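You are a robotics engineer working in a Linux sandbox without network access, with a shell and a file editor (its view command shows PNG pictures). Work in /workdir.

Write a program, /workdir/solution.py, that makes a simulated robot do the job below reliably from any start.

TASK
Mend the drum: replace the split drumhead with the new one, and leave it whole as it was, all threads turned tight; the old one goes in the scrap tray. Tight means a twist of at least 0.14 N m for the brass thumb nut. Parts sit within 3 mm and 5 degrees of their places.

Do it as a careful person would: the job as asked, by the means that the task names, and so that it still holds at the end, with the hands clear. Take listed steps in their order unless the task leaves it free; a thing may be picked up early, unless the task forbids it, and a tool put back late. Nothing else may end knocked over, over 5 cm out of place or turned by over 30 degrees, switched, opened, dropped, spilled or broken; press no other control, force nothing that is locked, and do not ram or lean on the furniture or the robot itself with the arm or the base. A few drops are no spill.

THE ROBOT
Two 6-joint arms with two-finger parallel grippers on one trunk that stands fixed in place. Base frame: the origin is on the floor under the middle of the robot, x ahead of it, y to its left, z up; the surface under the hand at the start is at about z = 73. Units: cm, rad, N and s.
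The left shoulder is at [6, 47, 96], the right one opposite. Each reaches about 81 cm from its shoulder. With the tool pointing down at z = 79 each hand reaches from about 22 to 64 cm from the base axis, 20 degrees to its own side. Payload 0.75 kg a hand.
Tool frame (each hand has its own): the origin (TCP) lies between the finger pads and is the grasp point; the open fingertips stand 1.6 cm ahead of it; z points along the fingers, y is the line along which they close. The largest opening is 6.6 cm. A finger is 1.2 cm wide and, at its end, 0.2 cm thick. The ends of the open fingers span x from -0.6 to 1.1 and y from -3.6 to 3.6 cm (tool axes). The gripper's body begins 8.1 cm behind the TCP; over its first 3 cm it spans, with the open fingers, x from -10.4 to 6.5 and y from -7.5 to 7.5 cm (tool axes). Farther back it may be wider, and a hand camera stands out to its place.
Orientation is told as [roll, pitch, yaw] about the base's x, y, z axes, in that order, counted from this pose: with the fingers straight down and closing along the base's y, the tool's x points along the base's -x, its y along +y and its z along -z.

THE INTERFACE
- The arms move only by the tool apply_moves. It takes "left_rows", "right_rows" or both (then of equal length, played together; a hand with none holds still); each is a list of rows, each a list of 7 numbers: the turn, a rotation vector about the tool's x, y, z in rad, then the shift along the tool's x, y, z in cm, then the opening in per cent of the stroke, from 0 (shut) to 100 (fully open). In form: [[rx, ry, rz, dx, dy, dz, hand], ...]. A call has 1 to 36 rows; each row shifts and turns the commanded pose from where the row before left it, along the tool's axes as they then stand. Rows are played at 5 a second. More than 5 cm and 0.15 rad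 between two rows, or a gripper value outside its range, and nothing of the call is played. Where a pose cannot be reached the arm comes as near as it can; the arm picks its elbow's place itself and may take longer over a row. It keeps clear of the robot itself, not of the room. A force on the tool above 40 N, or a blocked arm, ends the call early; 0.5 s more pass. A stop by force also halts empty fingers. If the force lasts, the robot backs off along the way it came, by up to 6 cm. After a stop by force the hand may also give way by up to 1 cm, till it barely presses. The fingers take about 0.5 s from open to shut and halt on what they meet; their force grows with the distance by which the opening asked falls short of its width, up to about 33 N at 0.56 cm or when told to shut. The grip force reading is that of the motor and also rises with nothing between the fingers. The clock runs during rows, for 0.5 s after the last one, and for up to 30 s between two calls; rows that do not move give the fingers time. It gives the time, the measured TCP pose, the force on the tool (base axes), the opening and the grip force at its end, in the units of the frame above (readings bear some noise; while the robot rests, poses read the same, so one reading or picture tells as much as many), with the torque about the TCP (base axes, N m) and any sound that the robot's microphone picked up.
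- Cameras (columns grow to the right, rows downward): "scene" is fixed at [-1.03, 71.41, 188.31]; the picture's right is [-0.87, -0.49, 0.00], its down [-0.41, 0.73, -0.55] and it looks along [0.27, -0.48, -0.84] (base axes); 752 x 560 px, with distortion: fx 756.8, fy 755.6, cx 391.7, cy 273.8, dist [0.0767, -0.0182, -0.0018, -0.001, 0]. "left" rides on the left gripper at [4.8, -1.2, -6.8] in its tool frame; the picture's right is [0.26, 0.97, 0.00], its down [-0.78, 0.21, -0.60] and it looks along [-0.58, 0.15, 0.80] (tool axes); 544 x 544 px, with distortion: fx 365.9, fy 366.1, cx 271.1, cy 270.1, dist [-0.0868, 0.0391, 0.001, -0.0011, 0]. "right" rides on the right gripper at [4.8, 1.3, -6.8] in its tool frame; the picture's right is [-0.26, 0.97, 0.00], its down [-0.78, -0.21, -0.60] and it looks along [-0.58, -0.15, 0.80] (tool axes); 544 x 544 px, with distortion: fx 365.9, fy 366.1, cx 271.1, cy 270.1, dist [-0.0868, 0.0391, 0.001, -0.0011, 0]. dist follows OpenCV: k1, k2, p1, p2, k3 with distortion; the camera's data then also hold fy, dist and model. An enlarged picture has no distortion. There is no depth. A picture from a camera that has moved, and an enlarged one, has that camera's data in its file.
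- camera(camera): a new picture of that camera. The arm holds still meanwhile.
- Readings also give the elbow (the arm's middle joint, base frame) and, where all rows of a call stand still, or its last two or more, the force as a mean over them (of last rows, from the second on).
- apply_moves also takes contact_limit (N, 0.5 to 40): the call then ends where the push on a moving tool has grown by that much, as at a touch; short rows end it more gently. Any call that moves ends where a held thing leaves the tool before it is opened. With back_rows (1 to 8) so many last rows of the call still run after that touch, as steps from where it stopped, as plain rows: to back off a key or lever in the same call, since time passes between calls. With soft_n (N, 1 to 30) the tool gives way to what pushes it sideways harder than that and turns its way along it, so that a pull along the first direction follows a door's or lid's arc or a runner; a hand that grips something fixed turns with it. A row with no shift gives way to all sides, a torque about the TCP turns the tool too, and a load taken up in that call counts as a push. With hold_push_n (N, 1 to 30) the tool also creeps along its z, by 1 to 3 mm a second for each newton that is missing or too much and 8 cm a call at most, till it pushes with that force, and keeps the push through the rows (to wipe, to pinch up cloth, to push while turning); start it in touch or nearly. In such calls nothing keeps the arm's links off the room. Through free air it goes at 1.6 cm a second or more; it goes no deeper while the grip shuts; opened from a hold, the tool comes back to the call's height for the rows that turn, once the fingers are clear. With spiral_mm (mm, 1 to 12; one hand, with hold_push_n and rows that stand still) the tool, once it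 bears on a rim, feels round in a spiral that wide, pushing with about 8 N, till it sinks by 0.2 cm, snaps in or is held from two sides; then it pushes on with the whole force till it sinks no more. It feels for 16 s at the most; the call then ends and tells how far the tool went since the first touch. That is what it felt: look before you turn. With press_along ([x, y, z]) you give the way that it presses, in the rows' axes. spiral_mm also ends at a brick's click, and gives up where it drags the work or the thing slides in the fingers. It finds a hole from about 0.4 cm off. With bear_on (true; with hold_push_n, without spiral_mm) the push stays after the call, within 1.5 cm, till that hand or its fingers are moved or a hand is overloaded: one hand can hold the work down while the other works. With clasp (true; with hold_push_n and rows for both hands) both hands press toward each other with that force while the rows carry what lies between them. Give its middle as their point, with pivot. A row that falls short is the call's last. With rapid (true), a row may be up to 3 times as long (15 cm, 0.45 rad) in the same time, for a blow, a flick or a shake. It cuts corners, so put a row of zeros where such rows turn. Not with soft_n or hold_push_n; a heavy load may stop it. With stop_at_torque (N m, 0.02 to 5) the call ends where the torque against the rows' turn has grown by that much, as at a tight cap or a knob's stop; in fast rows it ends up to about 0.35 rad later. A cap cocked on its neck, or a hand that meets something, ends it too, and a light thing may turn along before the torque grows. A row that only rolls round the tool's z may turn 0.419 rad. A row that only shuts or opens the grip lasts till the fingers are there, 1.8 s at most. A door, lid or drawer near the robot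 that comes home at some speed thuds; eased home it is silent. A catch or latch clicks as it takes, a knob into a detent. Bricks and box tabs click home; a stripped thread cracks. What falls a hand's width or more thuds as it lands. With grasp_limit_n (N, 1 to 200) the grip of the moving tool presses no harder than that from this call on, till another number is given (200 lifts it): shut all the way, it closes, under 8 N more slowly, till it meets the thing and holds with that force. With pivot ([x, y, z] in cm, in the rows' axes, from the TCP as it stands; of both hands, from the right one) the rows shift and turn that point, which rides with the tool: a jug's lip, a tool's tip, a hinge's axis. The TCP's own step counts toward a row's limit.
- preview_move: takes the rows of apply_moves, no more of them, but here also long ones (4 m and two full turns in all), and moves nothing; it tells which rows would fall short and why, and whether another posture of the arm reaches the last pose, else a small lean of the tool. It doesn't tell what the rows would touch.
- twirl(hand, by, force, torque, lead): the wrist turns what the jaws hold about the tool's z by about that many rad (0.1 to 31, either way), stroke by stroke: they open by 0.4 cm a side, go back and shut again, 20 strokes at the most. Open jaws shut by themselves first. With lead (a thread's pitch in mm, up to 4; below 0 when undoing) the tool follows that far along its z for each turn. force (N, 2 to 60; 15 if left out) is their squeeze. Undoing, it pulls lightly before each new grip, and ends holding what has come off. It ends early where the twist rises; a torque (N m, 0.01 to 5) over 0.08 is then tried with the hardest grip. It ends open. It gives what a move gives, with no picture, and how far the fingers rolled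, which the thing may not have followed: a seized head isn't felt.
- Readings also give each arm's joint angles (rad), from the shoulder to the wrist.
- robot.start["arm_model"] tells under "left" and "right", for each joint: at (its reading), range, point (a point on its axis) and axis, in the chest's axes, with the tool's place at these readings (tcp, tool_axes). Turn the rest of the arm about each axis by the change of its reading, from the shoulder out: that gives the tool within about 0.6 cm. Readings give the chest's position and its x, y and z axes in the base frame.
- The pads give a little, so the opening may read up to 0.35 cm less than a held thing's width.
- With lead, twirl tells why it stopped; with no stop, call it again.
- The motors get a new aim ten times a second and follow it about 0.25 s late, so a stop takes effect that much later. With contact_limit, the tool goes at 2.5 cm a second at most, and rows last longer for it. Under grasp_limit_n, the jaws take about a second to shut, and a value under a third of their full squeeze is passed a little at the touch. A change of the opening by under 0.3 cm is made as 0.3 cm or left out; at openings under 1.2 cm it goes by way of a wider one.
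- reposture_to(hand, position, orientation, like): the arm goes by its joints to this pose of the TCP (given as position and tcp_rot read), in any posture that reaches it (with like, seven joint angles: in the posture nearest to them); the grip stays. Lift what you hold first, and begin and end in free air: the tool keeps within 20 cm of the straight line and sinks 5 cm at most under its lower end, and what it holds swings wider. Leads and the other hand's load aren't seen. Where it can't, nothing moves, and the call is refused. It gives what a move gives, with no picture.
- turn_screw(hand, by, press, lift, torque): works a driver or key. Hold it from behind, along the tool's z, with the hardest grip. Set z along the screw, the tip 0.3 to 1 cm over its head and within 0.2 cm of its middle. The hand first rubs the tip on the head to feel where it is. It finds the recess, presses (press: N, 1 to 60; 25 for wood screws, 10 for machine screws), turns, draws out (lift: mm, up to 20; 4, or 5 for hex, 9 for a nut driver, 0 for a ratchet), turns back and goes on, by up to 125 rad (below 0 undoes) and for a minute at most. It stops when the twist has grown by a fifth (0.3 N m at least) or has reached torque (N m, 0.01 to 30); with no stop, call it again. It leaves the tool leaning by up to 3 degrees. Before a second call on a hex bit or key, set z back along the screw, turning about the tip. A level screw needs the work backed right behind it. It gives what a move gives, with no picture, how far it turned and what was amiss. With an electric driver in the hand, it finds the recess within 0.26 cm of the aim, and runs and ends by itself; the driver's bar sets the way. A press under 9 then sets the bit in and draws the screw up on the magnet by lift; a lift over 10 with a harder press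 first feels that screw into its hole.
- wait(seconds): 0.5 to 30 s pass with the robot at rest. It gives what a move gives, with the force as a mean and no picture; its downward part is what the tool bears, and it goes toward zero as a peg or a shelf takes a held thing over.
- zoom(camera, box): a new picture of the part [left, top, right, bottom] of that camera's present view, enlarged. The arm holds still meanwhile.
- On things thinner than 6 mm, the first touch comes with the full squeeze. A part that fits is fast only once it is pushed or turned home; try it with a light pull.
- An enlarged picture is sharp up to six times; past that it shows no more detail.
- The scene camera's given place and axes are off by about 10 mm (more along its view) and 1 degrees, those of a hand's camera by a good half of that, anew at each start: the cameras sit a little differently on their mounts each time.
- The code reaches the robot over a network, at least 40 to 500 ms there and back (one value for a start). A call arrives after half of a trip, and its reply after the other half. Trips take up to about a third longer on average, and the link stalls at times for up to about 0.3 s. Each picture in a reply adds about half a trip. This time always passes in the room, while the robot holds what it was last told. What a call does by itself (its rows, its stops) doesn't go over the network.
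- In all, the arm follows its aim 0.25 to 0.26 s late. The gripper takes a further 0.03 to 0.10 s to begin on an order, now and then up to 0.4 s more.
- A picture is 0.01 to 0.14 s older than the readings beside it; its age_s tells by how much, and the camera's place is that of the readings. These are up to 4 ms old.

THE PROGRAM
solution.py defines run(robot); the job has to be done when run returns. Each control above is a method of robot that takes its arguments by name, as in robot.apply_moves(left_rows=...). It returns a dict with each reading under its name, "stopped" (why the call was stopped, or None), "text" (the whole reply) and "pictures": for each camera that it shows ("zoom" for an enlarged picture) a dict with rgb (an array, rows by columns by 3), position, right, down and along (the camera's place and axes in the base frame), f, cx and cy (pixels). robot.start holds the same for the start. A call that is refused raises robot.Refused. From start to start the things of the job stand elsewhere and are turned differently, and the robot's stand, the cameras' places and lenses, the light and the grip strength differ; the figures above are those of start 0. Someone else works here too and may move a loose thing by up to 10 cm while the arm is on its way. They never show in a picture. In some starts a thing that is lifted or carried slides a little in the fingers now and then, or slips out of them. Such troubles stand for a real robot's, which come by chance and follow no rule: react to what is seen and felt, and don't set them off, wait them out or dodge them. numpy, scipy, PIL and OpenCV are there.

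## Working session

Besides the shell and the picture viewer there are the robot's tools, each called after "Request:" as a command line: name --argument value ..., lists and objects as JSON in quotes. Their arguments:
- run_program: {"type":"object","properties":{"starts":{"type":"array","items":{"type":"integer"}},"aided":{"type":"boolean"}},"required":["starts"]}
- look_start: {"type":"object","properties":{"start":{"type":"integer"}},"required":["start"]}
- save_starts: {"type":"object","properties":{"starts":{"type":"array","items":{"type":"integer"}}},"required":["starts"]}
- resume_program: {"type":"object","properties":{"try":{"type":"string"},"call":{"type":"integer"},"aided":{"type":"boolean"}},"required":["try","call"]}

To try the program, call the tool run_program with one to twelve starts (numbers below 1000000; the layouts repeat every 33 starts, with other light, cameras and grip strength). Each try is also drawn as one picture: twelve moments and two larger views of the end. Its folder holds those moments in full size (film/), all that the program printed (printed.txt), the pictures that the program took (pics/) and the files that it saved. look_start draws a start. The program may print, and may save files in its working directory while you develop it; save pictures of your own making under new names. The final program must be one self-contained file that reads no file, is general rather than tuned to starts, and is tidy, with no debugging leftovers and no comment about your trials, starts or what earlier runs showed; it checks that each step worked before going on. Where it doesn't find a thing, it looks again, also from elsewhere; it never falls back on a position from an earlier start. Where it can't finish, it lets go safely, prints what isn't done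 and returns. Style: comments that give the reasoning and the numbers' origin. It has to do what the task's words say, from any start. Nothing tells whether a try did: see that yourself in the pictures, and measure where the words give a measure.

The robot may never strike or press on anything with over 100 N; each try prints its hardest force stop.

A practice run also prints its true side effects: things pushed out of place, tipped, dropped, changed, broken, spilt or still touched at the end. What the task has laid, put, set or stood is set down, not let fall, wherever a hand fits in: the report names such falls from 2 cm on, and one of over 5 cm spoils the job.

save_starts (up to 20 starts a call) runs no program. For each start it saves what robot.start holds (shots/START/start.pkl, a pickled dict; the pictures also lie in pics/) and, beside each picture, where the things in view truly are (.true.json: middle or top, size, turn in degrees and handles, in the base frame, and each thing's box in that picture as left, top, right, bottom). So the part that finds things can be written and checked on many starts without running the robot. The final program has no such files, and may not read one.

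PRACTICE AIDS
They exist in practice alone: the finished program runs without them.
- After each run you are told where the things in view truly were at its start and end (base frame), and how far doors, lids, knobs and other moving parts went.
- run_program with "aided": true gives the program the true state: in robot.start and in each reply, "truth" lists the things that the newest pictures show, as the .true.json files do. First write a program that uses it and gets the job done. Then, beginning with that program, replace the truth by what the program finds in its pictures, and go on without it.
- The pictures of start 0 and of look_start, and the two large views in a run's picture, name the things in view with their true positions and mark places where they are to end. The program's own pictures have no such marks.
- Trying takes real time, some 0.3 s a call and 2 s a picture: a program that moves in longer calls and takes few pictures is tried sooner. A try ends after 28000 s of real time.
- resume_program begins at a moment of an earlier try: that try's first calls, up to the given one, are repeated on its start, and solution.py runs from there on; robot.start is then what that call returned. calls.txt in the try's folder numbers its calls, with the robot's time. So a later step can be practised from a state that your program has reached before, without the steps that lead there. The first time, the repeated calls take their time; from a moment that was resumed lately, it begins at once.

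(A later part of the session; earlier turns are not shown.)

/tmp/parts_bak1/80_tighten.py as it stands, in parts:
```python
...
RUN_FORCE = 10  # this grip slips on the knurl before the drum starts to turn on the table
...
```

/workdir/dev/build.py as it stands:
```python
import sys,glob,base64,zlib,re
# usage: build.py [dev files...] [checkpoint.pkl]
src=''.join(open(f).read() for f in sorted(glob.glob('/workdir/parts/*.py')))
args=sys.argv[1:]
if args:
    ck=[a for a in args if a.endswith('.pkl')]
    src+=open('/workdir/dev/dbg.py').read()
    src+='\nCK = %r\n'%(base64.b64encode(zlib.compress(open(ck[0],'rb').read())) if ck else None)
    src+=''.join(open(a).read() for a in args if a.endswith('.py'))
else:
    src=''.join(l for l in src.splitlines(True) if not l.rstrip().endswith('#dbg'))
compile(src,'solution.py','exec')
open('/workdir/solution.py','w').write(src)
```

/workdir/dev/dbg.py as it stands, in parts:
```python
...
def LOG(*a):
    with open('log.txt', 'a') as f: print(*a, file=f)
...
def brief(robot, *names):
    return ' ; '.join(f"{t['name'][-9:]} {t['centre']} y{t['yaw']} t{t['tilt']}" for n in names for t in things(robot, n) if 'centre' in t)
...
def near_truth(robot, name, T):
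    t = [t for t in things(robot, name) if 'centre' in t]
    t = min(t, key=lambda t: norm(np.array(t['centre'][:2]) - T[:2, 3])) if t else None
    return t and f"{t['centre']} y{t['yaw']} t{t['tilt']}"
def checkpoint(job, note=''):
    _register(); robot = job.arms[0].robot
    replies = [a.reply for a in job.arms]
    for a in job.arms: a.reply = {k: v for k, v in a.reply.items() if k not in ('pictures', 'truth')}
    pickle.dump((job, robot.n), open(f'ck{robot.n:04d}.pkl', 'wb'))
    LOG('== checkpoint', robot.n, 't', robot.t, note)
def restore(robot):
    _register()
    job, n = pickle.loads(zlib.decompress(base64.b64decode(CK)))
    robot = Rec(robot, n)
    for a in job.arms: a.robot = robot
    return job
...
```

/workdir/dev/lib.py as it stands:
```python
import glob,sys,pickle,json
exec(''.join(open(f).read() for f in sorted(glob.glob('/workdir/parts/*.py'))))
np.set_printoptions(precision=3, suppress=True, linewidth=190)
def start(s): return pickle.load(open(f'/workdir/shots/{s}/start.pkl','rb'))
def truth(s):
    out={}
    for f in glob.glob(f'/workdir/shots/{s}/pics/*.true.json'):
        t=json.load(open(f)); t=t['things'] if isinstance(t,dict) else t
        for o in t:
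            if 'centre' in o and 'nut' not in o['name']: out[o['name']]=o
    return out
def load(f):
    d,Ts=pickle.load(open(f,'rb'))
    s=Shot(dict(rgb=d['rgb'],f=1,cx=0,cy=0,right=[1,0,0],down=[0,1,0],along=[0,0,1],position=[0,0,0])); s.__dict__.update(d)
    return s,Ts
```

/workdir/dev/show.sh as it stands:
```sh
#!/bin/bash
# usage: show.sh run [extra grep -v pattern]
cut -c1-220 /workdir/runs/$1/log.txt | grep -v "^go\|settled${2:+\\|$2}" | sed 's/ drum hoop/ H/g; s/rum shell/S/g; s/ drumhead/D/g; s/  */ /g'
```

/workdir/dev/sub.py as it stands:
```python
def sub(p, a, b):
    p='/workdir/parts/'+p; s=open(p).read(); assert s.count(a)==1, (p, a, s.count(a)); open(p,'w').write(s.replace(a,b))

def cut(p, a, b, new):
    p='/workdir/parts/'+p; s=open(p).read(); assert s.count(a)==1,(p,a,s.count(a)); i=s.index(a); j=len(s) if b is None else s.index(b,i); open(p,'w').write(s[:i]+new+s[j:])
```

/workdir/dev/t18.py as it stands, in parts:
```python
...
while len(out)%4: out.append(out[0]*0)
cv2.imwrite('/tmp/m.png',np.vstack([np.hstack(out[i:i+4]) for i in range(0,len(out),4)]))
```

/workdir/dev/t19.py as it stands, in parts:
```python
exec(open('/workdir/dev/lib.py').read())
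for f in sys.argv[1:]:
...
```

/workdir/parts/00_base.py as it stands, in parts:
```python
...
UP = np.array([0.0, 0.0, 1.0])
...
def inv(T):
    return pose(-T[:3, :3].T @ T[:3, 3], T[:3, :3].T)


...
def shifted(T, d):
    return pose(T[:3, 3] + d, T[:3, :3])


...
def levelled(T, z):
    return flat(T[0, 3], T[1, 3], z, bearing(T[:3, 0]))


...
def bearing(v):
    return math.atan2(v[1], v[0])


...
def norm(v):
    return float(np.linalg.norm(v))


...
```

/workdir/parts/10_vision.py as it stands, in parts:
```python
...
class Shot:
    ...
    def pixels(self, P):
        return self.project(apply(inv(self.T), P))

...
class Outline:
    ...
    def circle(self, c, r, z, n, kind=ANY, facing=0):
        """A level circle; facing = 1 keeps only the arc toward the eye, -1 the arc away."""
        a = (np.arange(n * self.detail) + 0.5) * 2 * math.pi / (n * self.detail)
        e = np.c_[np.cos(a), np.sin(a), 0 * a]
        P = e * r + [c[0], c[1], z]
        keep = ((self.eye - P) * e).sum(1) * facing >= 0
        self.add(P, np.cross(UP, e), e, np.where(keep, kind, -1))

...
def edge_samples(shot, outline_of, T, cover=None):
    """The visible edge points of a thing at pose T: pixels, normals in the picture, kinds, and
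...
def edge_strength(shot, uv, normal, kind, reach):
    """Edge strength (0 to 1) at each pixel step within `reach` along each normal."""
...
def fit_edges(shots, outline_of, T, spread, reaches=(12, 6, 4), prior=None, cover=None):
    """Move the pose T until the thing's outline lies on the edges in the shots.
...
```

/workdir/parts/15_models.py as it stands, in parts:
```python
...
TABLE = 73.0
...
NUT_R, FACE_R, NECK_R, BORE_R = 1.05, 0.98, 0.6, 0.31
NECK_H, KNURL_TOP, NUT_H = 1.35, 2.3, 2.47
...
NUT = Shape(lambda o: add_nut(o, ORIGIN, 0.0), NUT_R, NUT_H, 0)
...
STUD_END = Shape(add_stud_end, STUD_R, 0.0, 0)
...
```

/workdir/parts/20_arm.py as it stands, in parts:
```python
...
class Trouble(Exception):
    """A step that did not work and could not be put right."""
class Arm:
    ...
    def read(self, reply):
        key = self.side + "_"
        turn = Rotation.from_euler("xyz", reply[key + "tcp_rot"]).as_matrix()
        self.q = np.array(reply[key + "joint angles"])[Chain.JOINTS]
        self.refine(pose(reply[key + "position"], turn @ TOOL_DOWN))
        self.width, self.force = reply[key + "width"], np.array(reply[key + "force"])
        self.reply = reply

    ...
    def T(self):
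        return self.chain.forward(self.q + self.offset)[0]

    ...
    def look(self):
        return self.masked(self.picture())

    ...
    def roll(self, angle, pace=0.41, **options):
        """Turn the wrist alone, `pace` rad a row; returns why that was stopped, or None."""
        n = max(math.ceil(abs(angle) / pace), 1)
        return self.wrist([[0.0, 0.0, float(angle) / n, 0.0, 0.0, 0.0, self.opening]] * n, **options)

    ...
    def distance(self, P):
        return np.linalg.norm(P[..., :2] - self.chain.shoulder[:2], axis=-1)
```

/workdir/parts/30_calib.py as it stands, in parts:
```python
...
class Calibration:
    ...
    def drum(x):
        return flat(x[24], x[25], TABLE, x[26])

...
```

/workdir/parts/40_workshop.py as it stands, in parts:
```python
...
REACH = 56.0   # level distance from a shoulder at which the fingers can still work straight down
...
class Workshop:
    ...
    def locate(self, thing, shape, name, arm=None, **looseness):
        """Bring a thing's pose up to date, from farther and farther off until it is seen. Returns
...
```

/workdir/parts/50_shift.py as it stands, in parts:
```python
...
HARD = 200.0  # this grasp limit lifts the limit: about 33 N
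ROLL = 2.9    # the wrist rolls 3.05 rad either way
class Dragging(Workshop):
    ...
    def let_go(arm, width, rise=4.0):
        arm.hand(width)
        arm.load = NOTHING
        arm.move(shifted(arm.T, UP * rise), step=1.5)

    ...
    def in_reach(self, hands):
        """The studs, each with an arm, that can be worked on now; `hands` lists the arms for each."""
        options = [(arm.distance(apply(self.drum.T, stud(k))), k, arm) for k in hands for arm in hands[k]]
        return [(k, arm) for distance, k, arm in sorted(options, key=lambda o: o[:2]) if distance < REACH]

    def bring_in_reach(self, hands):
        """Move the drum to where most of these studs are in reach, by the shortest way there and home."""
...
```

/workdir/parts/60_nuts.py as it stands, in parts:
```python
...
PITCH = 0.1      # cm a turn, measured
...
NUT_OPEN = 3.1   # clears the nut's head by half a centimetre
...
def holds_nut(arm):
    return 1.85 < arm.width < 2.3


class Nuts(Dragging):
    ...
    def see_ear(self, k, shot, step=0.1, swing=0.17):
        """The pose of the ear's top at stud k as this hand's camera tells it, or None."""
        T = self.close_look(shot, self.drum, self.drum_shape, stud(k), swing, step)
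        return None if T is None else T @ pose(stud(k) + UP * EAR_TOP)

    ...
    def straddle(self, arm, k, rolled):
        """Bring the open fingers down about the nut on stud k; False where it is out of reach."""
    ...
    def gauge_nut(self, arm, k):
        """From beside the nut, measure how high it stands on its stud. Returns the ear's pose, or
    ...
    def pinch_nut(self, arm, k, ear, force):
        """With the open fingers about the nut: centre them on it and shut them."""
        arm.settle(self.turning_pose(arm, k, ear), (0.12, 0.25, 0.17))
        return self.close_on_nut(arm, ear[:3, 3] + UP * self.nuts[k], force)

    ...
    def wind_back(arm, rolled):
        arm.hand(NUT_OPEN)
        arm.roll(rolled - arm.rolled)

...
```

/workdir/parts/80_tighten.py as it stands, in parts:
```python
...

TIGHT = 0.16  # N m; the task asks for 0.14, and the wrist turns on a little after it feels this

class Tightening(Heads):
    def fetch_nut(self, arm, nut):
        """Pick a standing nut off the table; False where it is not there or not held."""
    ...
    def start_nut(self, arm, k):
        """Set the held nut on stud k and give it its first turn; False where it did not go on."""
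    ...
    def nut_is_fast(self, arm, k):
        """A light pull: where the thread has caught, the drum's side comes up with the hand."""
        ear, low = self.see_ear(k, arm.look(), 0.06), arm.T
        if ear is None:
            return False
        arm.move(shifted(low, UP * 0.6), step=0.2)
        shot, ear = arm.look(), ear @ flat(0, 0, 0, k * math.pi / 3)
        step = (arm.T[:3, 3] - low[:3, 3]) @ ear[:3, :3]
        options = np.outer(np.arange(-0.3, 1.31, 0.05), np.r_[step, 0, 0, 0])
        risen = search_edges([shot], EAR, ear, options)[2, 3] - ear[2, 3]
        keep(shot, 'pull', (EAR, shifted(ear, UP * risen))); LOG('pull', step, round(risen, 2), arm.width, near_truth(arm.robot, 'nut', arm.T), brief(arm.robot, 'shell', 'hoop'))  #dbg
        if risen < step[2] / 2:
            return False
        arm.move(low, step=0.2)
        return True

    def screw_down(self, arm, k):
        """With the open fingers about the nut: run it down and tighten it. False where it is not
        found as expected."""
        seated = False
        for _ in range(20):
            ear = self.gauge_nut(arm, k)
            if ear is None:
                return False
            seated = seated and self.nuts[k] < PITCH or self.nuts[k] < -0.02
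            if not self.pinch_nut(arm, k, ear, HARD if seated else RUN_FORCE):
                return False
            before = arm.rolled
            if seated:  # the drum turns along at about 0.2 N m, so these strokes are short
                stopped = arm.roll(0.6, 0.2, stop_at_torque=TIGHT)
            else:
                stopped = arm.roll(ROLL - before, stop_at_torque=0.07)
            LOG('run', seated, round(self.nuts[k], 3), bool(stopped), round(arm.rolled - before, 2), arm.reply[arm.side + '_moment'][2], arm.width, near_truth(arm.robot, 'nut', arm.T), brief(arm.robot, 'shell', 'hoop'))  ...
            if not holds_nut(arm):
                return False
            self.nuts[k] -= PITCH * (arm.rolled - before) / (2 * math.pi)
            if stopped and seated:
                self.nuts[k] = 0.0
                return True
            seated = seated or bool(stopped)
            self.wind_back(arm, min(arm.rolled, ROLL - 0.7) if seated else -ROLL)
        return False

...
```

Request:
resume_program --try "039_start11" --call 597 --aided true

```text
start 11: the program crashed; ended at 1575 s after 225 calls; force stops 0; side effects: none; picture: runs/042_start11/film.png
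truly, at the start (base frame, cm): blue drum shell middle [47.5, -3.8, 76.2], turned -132.0 degrees; drum hoop middle [47.5, -3.8, 79.0], turned -132.0 degrees; new drumhead middle [47.0, -32.1, 77.5], turned -92.0 degrees; brass thumb nut middle [45.4, -14.0, 79.5], turned -132.0 degrees; brass thumb nut middle [55.3, -10.8, 79.5], turned -132.0 degrees; brass thumb nut middle [57.4, -0.6, 79.5], turned -132.0 degrees; brass thumb nut middle [49.6, 6.3, 79.5], turned -132.0 degrees; brass thumb nut middle [39.8, 3.1, 79.5], turned -132.0 degrees; brass thumb nut middle [37.6, -7.1, 79.5], turned -132.0 degrees; split drumhead middle [47.5, -3.8, 78.0], turned -132.0 degrees; drum scrap top [55.7, 29.8, 73.4], turned -92.0 degrees
truly, at the end (base frame, cm): blue drum shell middle [43.9, -1.1, 76.2], turned 20.0 degrees; drum hoop middle [43.7, -1.2, 79.8], turned 20.0 degrees; new drumhead middle [43.9, -1.2, 78.9], turned -38.0 degrees; brass thumb nut middle [43.6, -18.9, 74.2], turned -42.0 degrees; brass thumb nut middle [43.1, 14.6, 74.2], turned 7.0 degrees; brass thumb nut middle [33.7, 0.7, 79.2], turned -130.0 degrees; brass thumb nut middle [35.6, -14.7, 74.2], turned 74.0 degrees; brass thumb nut middle [33.0, 4.1, 74.2], turned -41.0 degrees; brass thumb nut middle [32.6, -10.0, 74.2], turned -96.0 degrees; split drumhead middle [56.5, 28.2, 74.1], turned 44.0 degrees; drum scrap top [55.7, 29.8, 73.4], turned -92.0 degrees
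Traceback (most recent call last):
  File "solution.py", line 2156, in run
    job.put_nuts_on()
    ~~~~~~~~~~~~~~~^^
  File "solution.py", line 2077, in put_nuts_on
    self.locate(self.drum, self.drum_shape, "drum")
    ~~~~~~~~~~~^^^^^^^^^^^^^^^^^^^^^^^^^^^^^^^^^^^^
  File "solution.py", line 1177, in locate
    raise Trouble(f"the {name} is not to be seen")
<run_path>.Trouble: the drum is not to be seen
```

```bash
cd /workdir && dev/show.sh 042_start11 "close\|plan\|locate\|watch\|see hoop\|drum in\|wall\| call\|  nut \|run False 0.[1-9]"
```

```text
#### nut on 0 left 1221.6
[4] held 0.86 108 [ 0.061 -0. 2.415] -> [ 0.026 -0.025 2.439]
fetched 2.03 [32.9, 10.3, 76.9] y85.0 t0
[5] held 0.8 108 [ 0.026 -0.025 2.439] -> [ 0.088 -0.031 2.345]
[6] ear 0.98 65 [ 0.127 -0.033 -0.009 0. 0. -0.006]
[7] stud 0.89 28 [0.108 0.023 0. ]
over stud [-0.049 0.002 -1.31 ] [0.1 1.2 3. ] [34.4, 1.1, 80.7] y170.0 t1
on stud [ 0.13 -0.061 -0.729] [ 1.4 -4.9 8. ] [34.3, 1.0, 80.1] y170.0 t0
first turn None [ 0.014 -0.072 0.649] [-4.1 7.1 4.9] [34.3, 1.0, 80.0] y-85.0 t0
[9] pull [-0.02 0.042 0.379] 0.19 2.03 [34.2, 1.0, 80.4] y-86.0 t1 S [44.4, -1.0, 76.3] y19.0 t1 ; H [44.5, -0.9, 79.1] y19.0 t1
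run False 0.08 False 5.79 0.02 2.07 [33.9, 1.0, 79.6] y93.0 t0 S [44.1, -1.0, 76.2] y19.0 t0 ; H [44.2, -0.9, 79.0] y19.0 t0
run False -0.011 False 5.77 0.03 2.07 [33.8, 1.0, 79.4] y123.0 t0 S [44.0, -1.0, 76.2] y19.0 t0 ; H [44.1, -0.9, 79.3] y19.0 t3
run True -0.098 False 0.59 0.0 2.03 [33.8, 1.1, 79.4] y89.0 t0 S [44.0, -0.9, 76.2] y19.0 t0 ; H [44.0, -0.9, 79.3] y19.0 t3
run True -0.103 False 0.59 0.0 2.03 [33.8, 1.2, 79.4] y55.0 t0 S [44.0, -0.9, 76.2] y18.0 t0 ; H [44.0, -0.8, 79.3] y19.0 t3
run True -0.122 False 0.59 0.06 2.03 [33.8, 1.3, 79.4] y21.0 t0 S [44.0, -0.9, 76.2] y18.0 t0 ; H [44.0, -0.8, 79.4] y18.0 t3
#### nut on 0 right 1394.9
run True -0.139 False 0.59 0.06 2.07 [33.8, 1.3, 79.3] y-12.0 t0 S [44.0, -0.9, 76.2] y18.0 t0 ; H [44.0, -0.8, 79.4] y19.0 t4
run True -0.15 False 0.6 0.08 2.07 [33.8, 1.2, 79.3] y-47.0 t0 S [44.0, -0.9, 76.2] y18.0 t0 ; H [44.0, -0.9, 79.4] y19.0 t4
run True -0.16 False 0.59 0.05 2.07 [33.8, 1.2, 79.3] y-80.0 t0 S [44.0, -0.9, 76.2] y18.0 t0 ; H [44.0, -0.9, 79.5] y19.0 t4
run True -0.171 False 0.59 0.05 2.07 [33.8, 1.1, 79.4] y-114.0 t0 S [44.0, -1.0, 76.2] y19.0 t0 ; H [43.9, -0.9, 79.5] y19.0 t4
run True -0.198 False 0.6 0.04 2.07 [33.8, 1.1, 79.3] y-149.0 t0 S [44.0, -0.9, 76.2] y19.0 t0 ; H [43.9, -0.9, 79.5] y19.0 t5
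#### nut on 0 right 1450.5
run True -0.208 False 0.6 0.05 2.03 [33.7, 1.1, 79.3] y177.0 t0 S [43.9, -0.9, 76.2] y18.0 t0 ; H [43.8, -0.9, 79.6] y19.0 t5
run True -0.219 False 0.59 0.07 2.03 [33.7, 0.9, 79.3] y143.0 t0 S [43.9, -1.0, 76.2] y19.0 t0 ; H [43.8, -1.0, 79.6] y20.0 t5
run True -0.229 False 0.59 0.06 2.03 [33.7, 0.9, 79.3] y109.0 t0 S [43.9, -1.0, 76.2] y19.0 t0 ; H [43.8, -1.0, 79.6] y20.0 t5
run True -0.229 False 0.59 0.03 2.03 [33.6, 0.9, 79.3] y75.0 t0 S [43.8, -1.0, 76.2] y19.0 t0 ; H [43.7, -1.0, 79.7] y20.0 t6
run True -0.233 False 0.59 -0.02 2.03 [33.7, 0.9, 79.3] y40.0 t0 S [43.9, -1.0, 76.2] y19.0 t0 ; H [43.8, -1.0, 79.7] y20.0 t6
#### nut on 0 right 1505.9
run True -0.247 False 0.59 0.03 2.07 [33.6, 0.9, 79.3] y6.0 t0 S [43.9, -1.0, 76.2] y19.0 t0 ; H [43.7, -1.0, 79.7] y20.0 t6
run True -0.258 False 0.59 0.07 2.07 [33.7, 0.9, 79.4] y-28.0 t0 S [43.9, -1.0, 76.2] y19.0 t0 ; H [43.8, -1.0, 79.7] y20.0 t6
run True -0.269 False 0.59 0.05 2.07 [33.7, 0.8, 79.2] y-62.0 t0 S [43.9, -1.0, 76.2] y20.0 t0 ; H [43.7, -1.1, 79.7] y20.0 t6
run True -0.277 False 0.59 -0.01 2.07 [33.7, 0.7, 79.2] y-96.0 t0 S [43.9, -1.1, 76.2] y20.0 t0 ; H [43.7, -1.1, 79.8] y20.0 t7
run True -0.299 False 0.59 0.05 2.07 [33.7, 0.7, 79.2] y-130.0 t0 S [43.9, -1.1, 76.2] y20.0 t0 ; H [43.7, -1.2, 79.8] y20.0 t7
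```

```bash
cd /workdir && python3 - <<'E'
exec(open('/workdir/dev/sub.py').read())
cut('80_tighten.py', "    def screw_down(self", None, '''    def run_down(self, arm, k):
        """With the open fingers about the nut: turn it down till it all but touches the ear. Any
        farther, and a nut with none opposite it would lever the hoop up."""
        for _ in range(10):
            ear = self.gauge_nut(arm, k)
            if ear is not None and self.nuts[k] < TOUCH + 0.02:
                return True
            if ear is None or not self.pinch_nut(arm, k, ear, RUN_FORCE):
                return False
            before, wanted = arm.rolled, (self.nuts[k] - TOUCH) / PITCH * 2 * math.pi
            stopped = arm.roll(min(wanted, ROLL - before), stop_at_torque=0.07)
            LOG('run', round(self.nuts[k], 3), bool(stopped), round(arm.rolled - before, 2), arm.reply[arm.side + '_moment'][2], arm.width, near_truth(arm.robot, 'nut', arm.T), brief(arm.robot, 'shell', 'hoop'))  #dbg
            self.nuts[k] -= PITCH * (arm.rolled - before) / (2 * math.pi)
            if not holds_nut(arm):
                return False
            if self.nuts[k] < TOUCH + (PITCH if stopped else 0.02):
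                return True
            self.wind_back(arm, -ROLL)
        return False

    def put_nut_on(self, arm, k):
        """Fetch stud k's nut and run it down; False where that has to be tried again."""
        if k in self.nuts:
            if not self.straddle(arm, k, -ROLL):
                return False
        else:
            if not self.fetch_nut(arm, self.parked[k]):
                raise Trouble("fetch")
            if not any(self.start_nut(arm, k) for _ in range(4)):
                raise Trouble("start")
        down = self.run_down(arm, k)
        self.let_go(arm, NUT_OPEN)
        return down

    def put_nuts_on(self):
        for _ in range(18):
            self.locate(self.drum, self.drum_shape, "drum")
            hands = {k: [a for a in self.arms if k in self.nuts or a.distance(nut.at) < REACH]
                     for k, nut in self.parked.items()}
            if not self.in_reach(hands):
                self.bring_in_reach(hands)
                continue
            k, arm = self.in_reach(hands)[-1]  # the drum creeps, and the farthest may get out of reach
            LOG('#### nut on', k, arm.side, arm.robot.t)  #dbg
            if self.put_nut_on(arm, k):
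                del self.parked[k]
                checkpoint(self, f'nut {k} on')  #dbg
            if not self.parked:
                return
        raise Trouble("a nut does not go on")
''')
sub('80_tighten.py', "TIGHT = 0.16", "TOUCH = 0.05  # a nut is first run down to this far over its ear\nTIGHT = 0.16")
sub('80_tighten.py', "shifted(low, UP * 0.6), step=0.2)", "shifted(low, UP * 0.8), step=0.2)")
E
cat > dev/e26.py <<'E'
class Job(Tightening): pass
def run(robot):
    job = restore(robot); robot = job.arms[0].robot
    job.parked = {k: v[1] if isinstance(v, tuple) else v for k, v in job.parked.items()}
    job.put_nuts_on()
    job.locate(job.drum, job.drum_shape, "drum")
    for k, arm in job.in_reach({k: job.arms for k in range(6)}):
        LOG('#### tighten', k, arm.side)
        if not job.straddle(arm, k, -ROLL): continue
        done = False
        for s in range(2):
            ear = job.gauge_nut(arm, k); job.pinch_nut(arm, k, ear, HARD)
            for i in range(11):
                arm.roll(0.5); t = arm.reply[arm.side + '_moment'][2]; before = job.drum.T
                job.see_ear(k, arm.look(), 0.06, .5)
                along = -bearing((inv(before) @ job.drum.T)[:3, 0])
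                LOG('   turn', s, i, t, round(along, 3), near_truth(robot, 'nut', arm.T), brief(robot, 'hoop', 'shell'))
                done = along > 0.05 or t > .24
                if done: break
            if done: break
            job.wind_back(arm, -ROLL); job.nuts[k] -= .087
        job.let_go(arm, NUT_OPEN)
        if not done: break
E
python3 dev/build.py dev/e26.py runs/039_start11/ck0597.pkl
```

```text
(no output)
```

Request:
resume_program --try "039_start11" --call 597 --aided true

```text
start 11: the program crashed; ended at 1556 s after 179 calls; force stops 0; side effects: drum nut is still touched; picture: runs/043_start11/film.png
truly, at the start (base frame, cm): blue drum shell middle [47.5, -3.8, 76.2], turned -132.0 degrees; drum hoop middle [47.5, -3.8, 79.0], turned -132.0 degrees; new drumhead middle [47.0, -32.1, 77.5], turned -92.0 degrees; brass thumb nut middle [45.4, -14.0, 79.5], turned -132.0 degrees; brass thumb nut middle [55.3, -10.8, 79.5], turned -132.0 degrees; brass thumb nut middle [57.4, -0.6, 79.5], turned -132.0 degrees; brass thumb nut middle [49.6, 6.3, 79.5], turned -132.0 degrees; brass thumb nut middle [39.8, 3.1, 79.5], turned -132.0 degrees; brass thumb nut middle [37.6, -7.1, 79.5], turned -132.0 degrees; split drumhead middle [47.5, -3.8, 78.0], turned -132.0 degrees; drum scrap top [55.7, 29.8, 73.4], turned -92.0 degrees
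truly, at the end (base frame, cm): blue drum shell middle [44.3, -0.1, 76.2], turned 18.0 degrees; drum hoop middle [44.4, -0.1, 79.0], turned 17.0 degrees; new drumhead middle [44.4, -0.1, 78.0], turned -41.0 degrees; brass thumb nut middle [41.2, 9.8, 79.5], turned 130.0 degrees; brass thumb nut middle [34.2, 2.2, 79.5], turned -101.0 degrees; brass thumb nut middle [37.9, -7.2, 82.3], turned 167.0 degrees; brass thumb nut middle [33.0, 4.1, 74.2], turned -41.0 degrees; brass thumb nut middle [32.6, -10.0, 74.2], turned -96.0 degrees; split drumhead middle [56.5, 28.2, 74.1], turned 44.0 degrees; drum scrap top [55.7, 29.8, 73.4], turned -92.0 degrees; round wooden rest middle [47.0, -32.1, 75.5], turned -92.0 degrees; drum leaflet middle [79.4, -10.2, 86.3], turned -100.0 degrees; scrap tray middle [55.7, 29.8, 74.4], turned -92.0 degrees
Traceback (most recent call last):
  File "solution.py", line 2150, in run
    job.put_nuts_on()
    ~~~~~~~~~~~~~~~^^
  File "solution.py", line 2079, in put_nuts_on
    if self.put_nut_on(arm, k):
       ~~~~~~~~~~~~~~~^^^^^^^^
  File "solution.py", line 2064, in put_nut_on
    raise Trouble("start")
<run_path>.Trouble: start
```

```bash
cd /workdir && dev/show.sh 043_start11 "close\|plan\|locate\|watch\|see hoop\|drum in\|wall\| call\|  nut \|run 0.[2-9]\|held\|fetched\|\] ear\|\] stud"
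```

```text
#### nut on 0 left 1221.6
over stud [ 0.064 0.056 -1.423] [ 1.9 -1. 2.9] [34.4, 1.1, 80.8] y171.0 t2
on stud [ 0.111 0.141 -0.696] [-4. 4.9 9. ] [34.2, 1.1, 80.1] y171.0 t0
first turn None [ 0.008 -0.035 0.606] [-5. 7.4 5.2] [34.3, 1.0, 80.0] y-85.0 t0
[9] pull [-0.084 -0.104 0.302] 0.39 2.03 [34.4, 1.1, 80.3] y-85.0 t1 S [44.5, -1.0, 76.3] y18.0 t1 ; H [44.6, -1.0, 79.1] y18.0 t1
run 0.187 False 5.79 0.01 2.07 [34.2, 1.4, 79.6] y62.0 t0 S [44.3, -0.9, 76.2] y18.0 t0 ; H [44.3, -0.9, 78.9] y17.0 t0
run 0.096 False 2.85 0.08 2.07 [34.1, 1.2, 79.5] y-101.0 t0 S [44.3, -0.9, 76.2] y18.0 t0 ; H [44.3, -0.9, 79.0] y18.0 t0
== checkpoint 660 t 1341.2 nut 0 on
#### nut on 5 left 1348.1
over stud [ 0.051 -0.023 -1.223] [-1.4 1.4 3. ] [41.0, 9.1, 80.5] y91.0 t0
on stud [ 0.054 -0.05 -0.763] [-5.3 5.1 4. ] [41.0, 9.1, 80.1] y91.0 t0
first turn None [ 0.195 -0.027 0.695] [-2. 2.8 3.2] [41.1, 9.1, 80.0] y-164.0 t0
[24] pull [-0.093 -0.042 0.566] 0.74 2.03 [41.1, 9.0, 80.6] y-165.0 t2 S [44.3, -0.7, 76.4] y18.0 t2 ; H [44.4, -0.8, 79.2] y18.0 t2
run 0.198 False 5.8 -0.01 2.07 [41.1, 9.4, 79.7] y-18.0 t0 S [44.1, -0.5, 76.2] y17.0 t0 ; H [44.2, -0.6, 79.0] y17.0 t0
run 0.109 False 3.71 0.0 2.07 [41.0, 9.5, 79.5] y130.0 t0 S [44.1, -0.4, 76.2] y17.0 t0 ; H [44.1, -0.4, 79.0] y17.0 t0
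== checkpoint 723 t 1467.9 nut 5 on
#### nut on 1 right 1474.7
over stud [-0.055 -0.007 -1.351] [2.4 2.8 2.9] [37.1, -7.9, 80.7] y167.0 t1
on stud [-0.037 -0.06 -1.189] [ 1.4 1.8 13.7] [37.1, -7.8, 80.5] y167.0 t1
swept [ 0.031 -0.193 -1.195] [-7. -7.4 4.9] [37.3, -7.8, 80.5] y167.0 t0
over stud [ 0.075 0.005 -1.208] [-2.4 -1.8 3. ] [37.1, -7.9, 80.5] y167.0 t1
on stud [ 0.069 -0.09 -1.173] [-4.7 -6.3 11.4] [37.2, -7.9, 80.5] y167.0 t1
swept [-0.063 -0.472 -1.209] [-6.9 -8.7 5.7] [37.4, -7.5, 80.5] y167.0 t0
over stud [-0.055 0.016 -1.409] [ 9. 10.8 -3.9] [37.2, -7.6, 80.8] y167.0 t1
on stud [ 0.221 -0.124 -1.152] [ -9. -10.8 4.9] [37.5, -7.7, 80.5] y167.0 t1
swept [ 0.25 -0.122 -1.162] [-8. -9.2 2.4] [37.6, -7.7, 80.5] y167.0 t1
over stud [-0.031 0.057 -1.229] [-2.1 -1.8 2.8] [37.3, -7.6, 80.6] y167.0 t2
on stud [ 0.016 -0.233 -1.176] [-1.3 -0.9 12.6] [37.5, -7.4, 80.5] y167.0 t1
swept [ 0.033 -0.465 -1.18 ] [-7.1 -8.9 4.9] [37.7, -7.2, 80.5] y167.0 t0
```

```bash
cd /workdir && dev/show.sh 043_start11 | grep -A45 "nut on 1" | grep "held\|ear\|\] stud\|close\|fetched"; python3 - <<'E'
exec(open('/workdir/dev/lib.py').read())
out=[]
for f in sorted(glob.glob('/workdir/runs/043_start11/k*_stud.pkl')):
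    s,(T,*_)=load(f)
    c=s.pixels(T[:3,3]).astype(int); x0,y0=c[0]-50,c[1]-45
    im=cv2.resize(s.rgb[y0:y0+100,x0:x0+100,::-1],None,fx=4,fy=4,interpolation=cv2.INTER_CUBIC)
    for u in edge_samples(s,STUD_END,T)[0]: cv2.circle(im,tuple(int(v) for v in (u-[x0,y0]+.5)*4),1,(0,255,0),-1)
    out.append(im)
h=[cv2.resize(cv2.imread(f)[150:450,100:400],(400,400)) for f in sorted(glob.glob('/workdir/runs/043_start11/k*_held.jpg'))]
h=[h[1],h[3],h[5]]
cv2.imwrite('/tmp/m.png',np.vstack([np.hstack(out[:3]),np.hstack(out[3:6]),np.hstack(h)]))
E
```

```text
[32] close 0.8 107 [ 0.129 0.137 0.14 0.001 -0. 0. ]
[33] close 0.8 106 [ 0.006 0.047 0.068 0.002 0. -0. ]
[34] held 0.81 108 [-0.075 0. 2.375] -> [-0.044 0.023 2.326]
fetched 2.07 [35.8, -14.7, 77.0] y74.0 t0
[35] held 0.9 108 [-0.044 0.023 2.326] -> [-0.028 0.03 2.292]
[36] ear 0.97 73 [-0.124 -0.049 -0.1 0. 0. 0.007]
[37] stud 0.82 28 [ 0.055 -0.034 0. ]
[38] held 0.83 108 [-0.028 0.03 2.292] -> [-0.025 0.031 2.271]
[39] ear 0.99 73 [ 0.091 -0.013 -0.099 0. -0. -0.003]
[40] stud 0.96 28 [-0.038 -0.044 -0. ]
[41] held 0.86 108 [-0.025 0.031 2.271] -> [-0.052 0.008 2.308]
[42] ear 0.97 73 [-0.412 -0.044 -0.093 0. 0. 0.007]
[43] stud 0.79 28 [ 0.022 -0.031 -0. ]
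[44] held 0.81 108 [-0.052 0.008 2.308] -> [-0.038 0.016 2.295]
[45] ear 0.97 73 [-0.074 -0.038 -0.075 0. 0. 0.011]
[46] stud 1.0 28 [-0.025 0.025 0. ]
```

View /tmp/m.png

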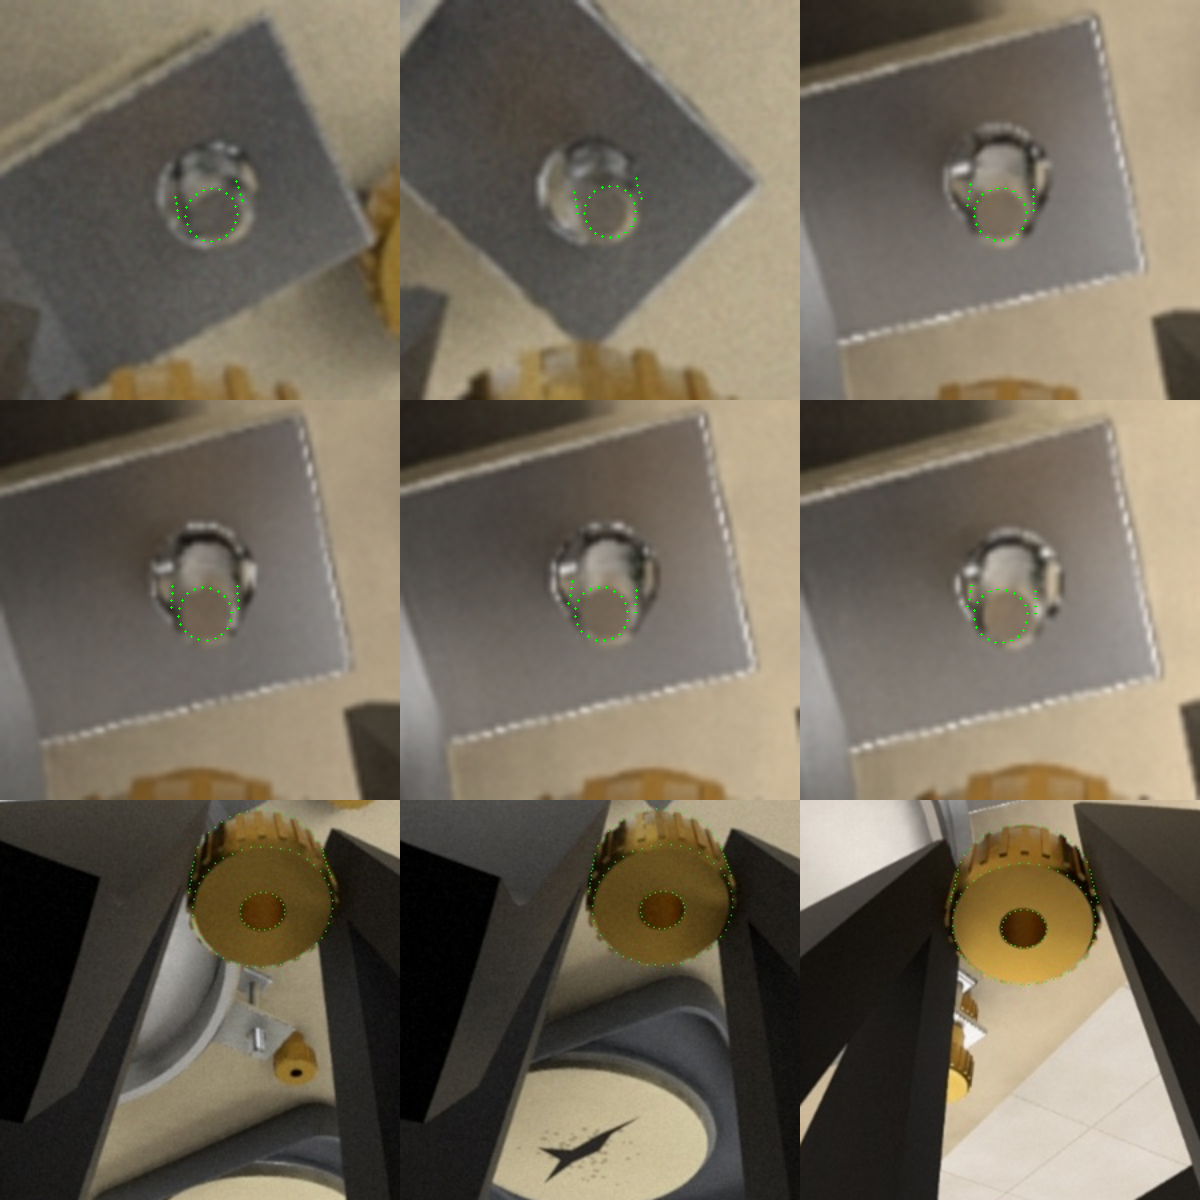

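```bash
cd /workdir && cat > dev/t20.py <<'E'
exec(open('/workdir/dev/lib.py').read())
import os
print([ (k,v['size']) for k,v in [(o['name'],o) for o in (lambda t: t['things'] if isinstance(t,dict) else t)(json.load(open(glob.glob('/workdir/shots/0/pics/*scene*.true.json')[0]))) if 'nut' in o['name']]][:1])
files=[f for r in sys.argv[1:] for f in sorted(glob.glob(f'/workdir/runs/{r}/k*_close.pkl'))]
data=[]
for f in files:
    s,(T,*_)=load(f)
    if T[2,3]<74 and edge_samples(s,NUT,T)[0].shape[0]>60:
        fit=fit_edges([s],NUT,T,[.5,.5,.5,.002,.002,1e-4],(6,4,3))
        if fit.share>.7: data.append((f,s,T))
print(len(data))
base=dict(NUT_R=NUT_R,FACE_R=FACE_R,BORE_R=BORE_R,NECK_R=NECK_R)
for sc in (1,1.01,1.02,1.03):
    for k,v in base.items(): globals()[k]=v*sc
    r=[]
    for f,s,T in data:
        fit=fit_edges([s],NUT,T,[.5,.5,.5,.002,.002,1e-4],(6,4,3)); r.append((norm(s.T[:3,3]-T[:3,3]),fit.T[2,3]-TABLE,fit.share))
    r=np.array(r); near=r[:,0]<11.5
    print(sc,'near',near.sum(),np.median(r[near,1]).round(3),r[near,1].std().round(3),'far',np.median(r[~near,1]).round(3),r[~near,1].std().round(3),r[:,2].mean().round(3))
E
ls runs | tr '\n' ' '; python3 dev/t20.py 020_start11 020_start24 038_start11 042_start11 043_start11 035_start11 036_start11 037_start11 '020_*'
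```

```text
002_start1 004_start0 005_start0 006_start0 006_start1 006_start3 007_start3 008_start3 009_start3 010_start3 011_start3 012_start3 013_start3 014_start3 015_start3 016_start3 017_start3 018_start0 018_start11 018_start13 018_start16 018_start18 018_start2 018_start22 018_start23 018_start24 018_start29 018_start31 018_start4 019_start11 019_start24 019_start3 020_start11 020_start24 020_start3 021_start11 022_start11 023_start11 024_start11 025_start11 026_start11 027_start11 028_start11 029_start11 029_start3 030_start11 031_start11 032_start11 033_start11 034_start11 035_start11 036_start11 037_start11 038_start11 039_start11 040_start11 041_start11 042_start11 043_start11 [('brass thumb nut', [2.2, 2.2, 2.4])]
35
1 near 8 0.084 0.012 far 0.187 0.053 0.832
1.01 near 8 0.032 0.011 far 0.107 0.054 0.821
1.02 near 8 -0.023 0.013 far 0.028 0.057 0.818
1.03 near 8 -0.076 0.012 far -0.056 0.06 0.81
```

```bash
cd /workdir && cat > dev/t21.py <<'E'
exec(open('/workdir/dev/t20.py').read().split('base=dict')[0])
P=dict(NUT_R=1.08,FACE_R=1.01,BORE_R=.32,NECK_R=.61,NECK_H=1.3,KNURL_TOP=2.25,NUT_H=2.41)
globals().update(P)
def refit(z=.03):
    return [fit_edges([s],NUT,levelled(T,TABLE) if False else T,[.5,.5,z,.002,.002,1e-4],(6,4,3),prior=levelled(T,TABLE)) for f,s,T in data]
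def groups(s,T):
    C=inv(s.T)@T; o=NUT(inv(C)[:3,3]); out=[]
    for i in range(len(o.edges)):
        def one(eye,i=i):
            q=NUT(eye); q.edges=[q.edges[i]]; return q
        uv,n,k,J=edge_samples(s,one,T)
        if len(uv)<3: out.append((np.nan,np.nan,np.nan)); continue
        e=edge_strength(s,uv,n,k,5); m=e.mean(0); j=1+m[1:-1].argmax(); off=j-5+.5*(m[j-1]-m[j+1])/min(m[j-1]-2*m[j]+m[j+1],-1e-9)
        out.append((off/np.linalg.norm(J[:,:2],axis=1).mean(),m[j],off))
    return out
fits=refit(.5)
print('z',np.round([f.T[2,3]-TABLE for f in fits],2),np.mean([f.share for f in fits]))
g=np.array([groups(s,f.T) for (_,s,_),f in zip(data,fits) if len(NUT(inv(inv(s.T)@f.T)[:3,3]).edges)==7])
for n,x in zip('bore face lowrim knurlL knurlR neckL neckR'.split(),np.moveaxis(g,1,0)): print(n,np.nanmedian(x,0).round(3),np.nanstd(x[:,0]).round(3),np.isfinite(x[:,0]).sum())
E
python3 dev/t21.py 020_start11 020_start24 020_start3 038_start11 042_start11 043_start11 035_start11 036_start11 037_start11 2>&1 | grep -v Warn
```

```text
  for n,x in zip('bore face lowrim knurlL knurlR neckL neckR'.split(),np.moveaxis(g,1,0)): print(n,np.nanmedian(x,0).round(3),np.nanstd(x[:,0]).round(3),np.isfinite(x[:,0]).sum())
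  var = nanvar(a, axis=axis, dtype=dtype, out=out, ddof=ddof,
[('brass thumb nut', [2.2, 2.2, 2.4])]
27
z [-0.02  0.04  0.01  0.01  0.01 -0.05 -0.09 -0.17  0.04 -0.02  0.02  0.03  0.01 -0.06 -0.02 -0.07 -0.   -0.09 -0.03  0.02 -0.02  0.03 -0.01  0.03 -0.01  0.03  0.02] 0.7910065262333604
bore [0.006 0.841 0.209] 0.004 27
face [-0.027  0.679 -1.033] 0.018 27
lowrim [-0.004  0.657 -0.203] 0.023 27
knurlL [0.017 0.714 0.641] 0.007 26
knurlR [0.01  0.723 0.415] 0.009 27
neckL [nan nan nan] nan 0
neckR [nan nan nan] nan 0
```

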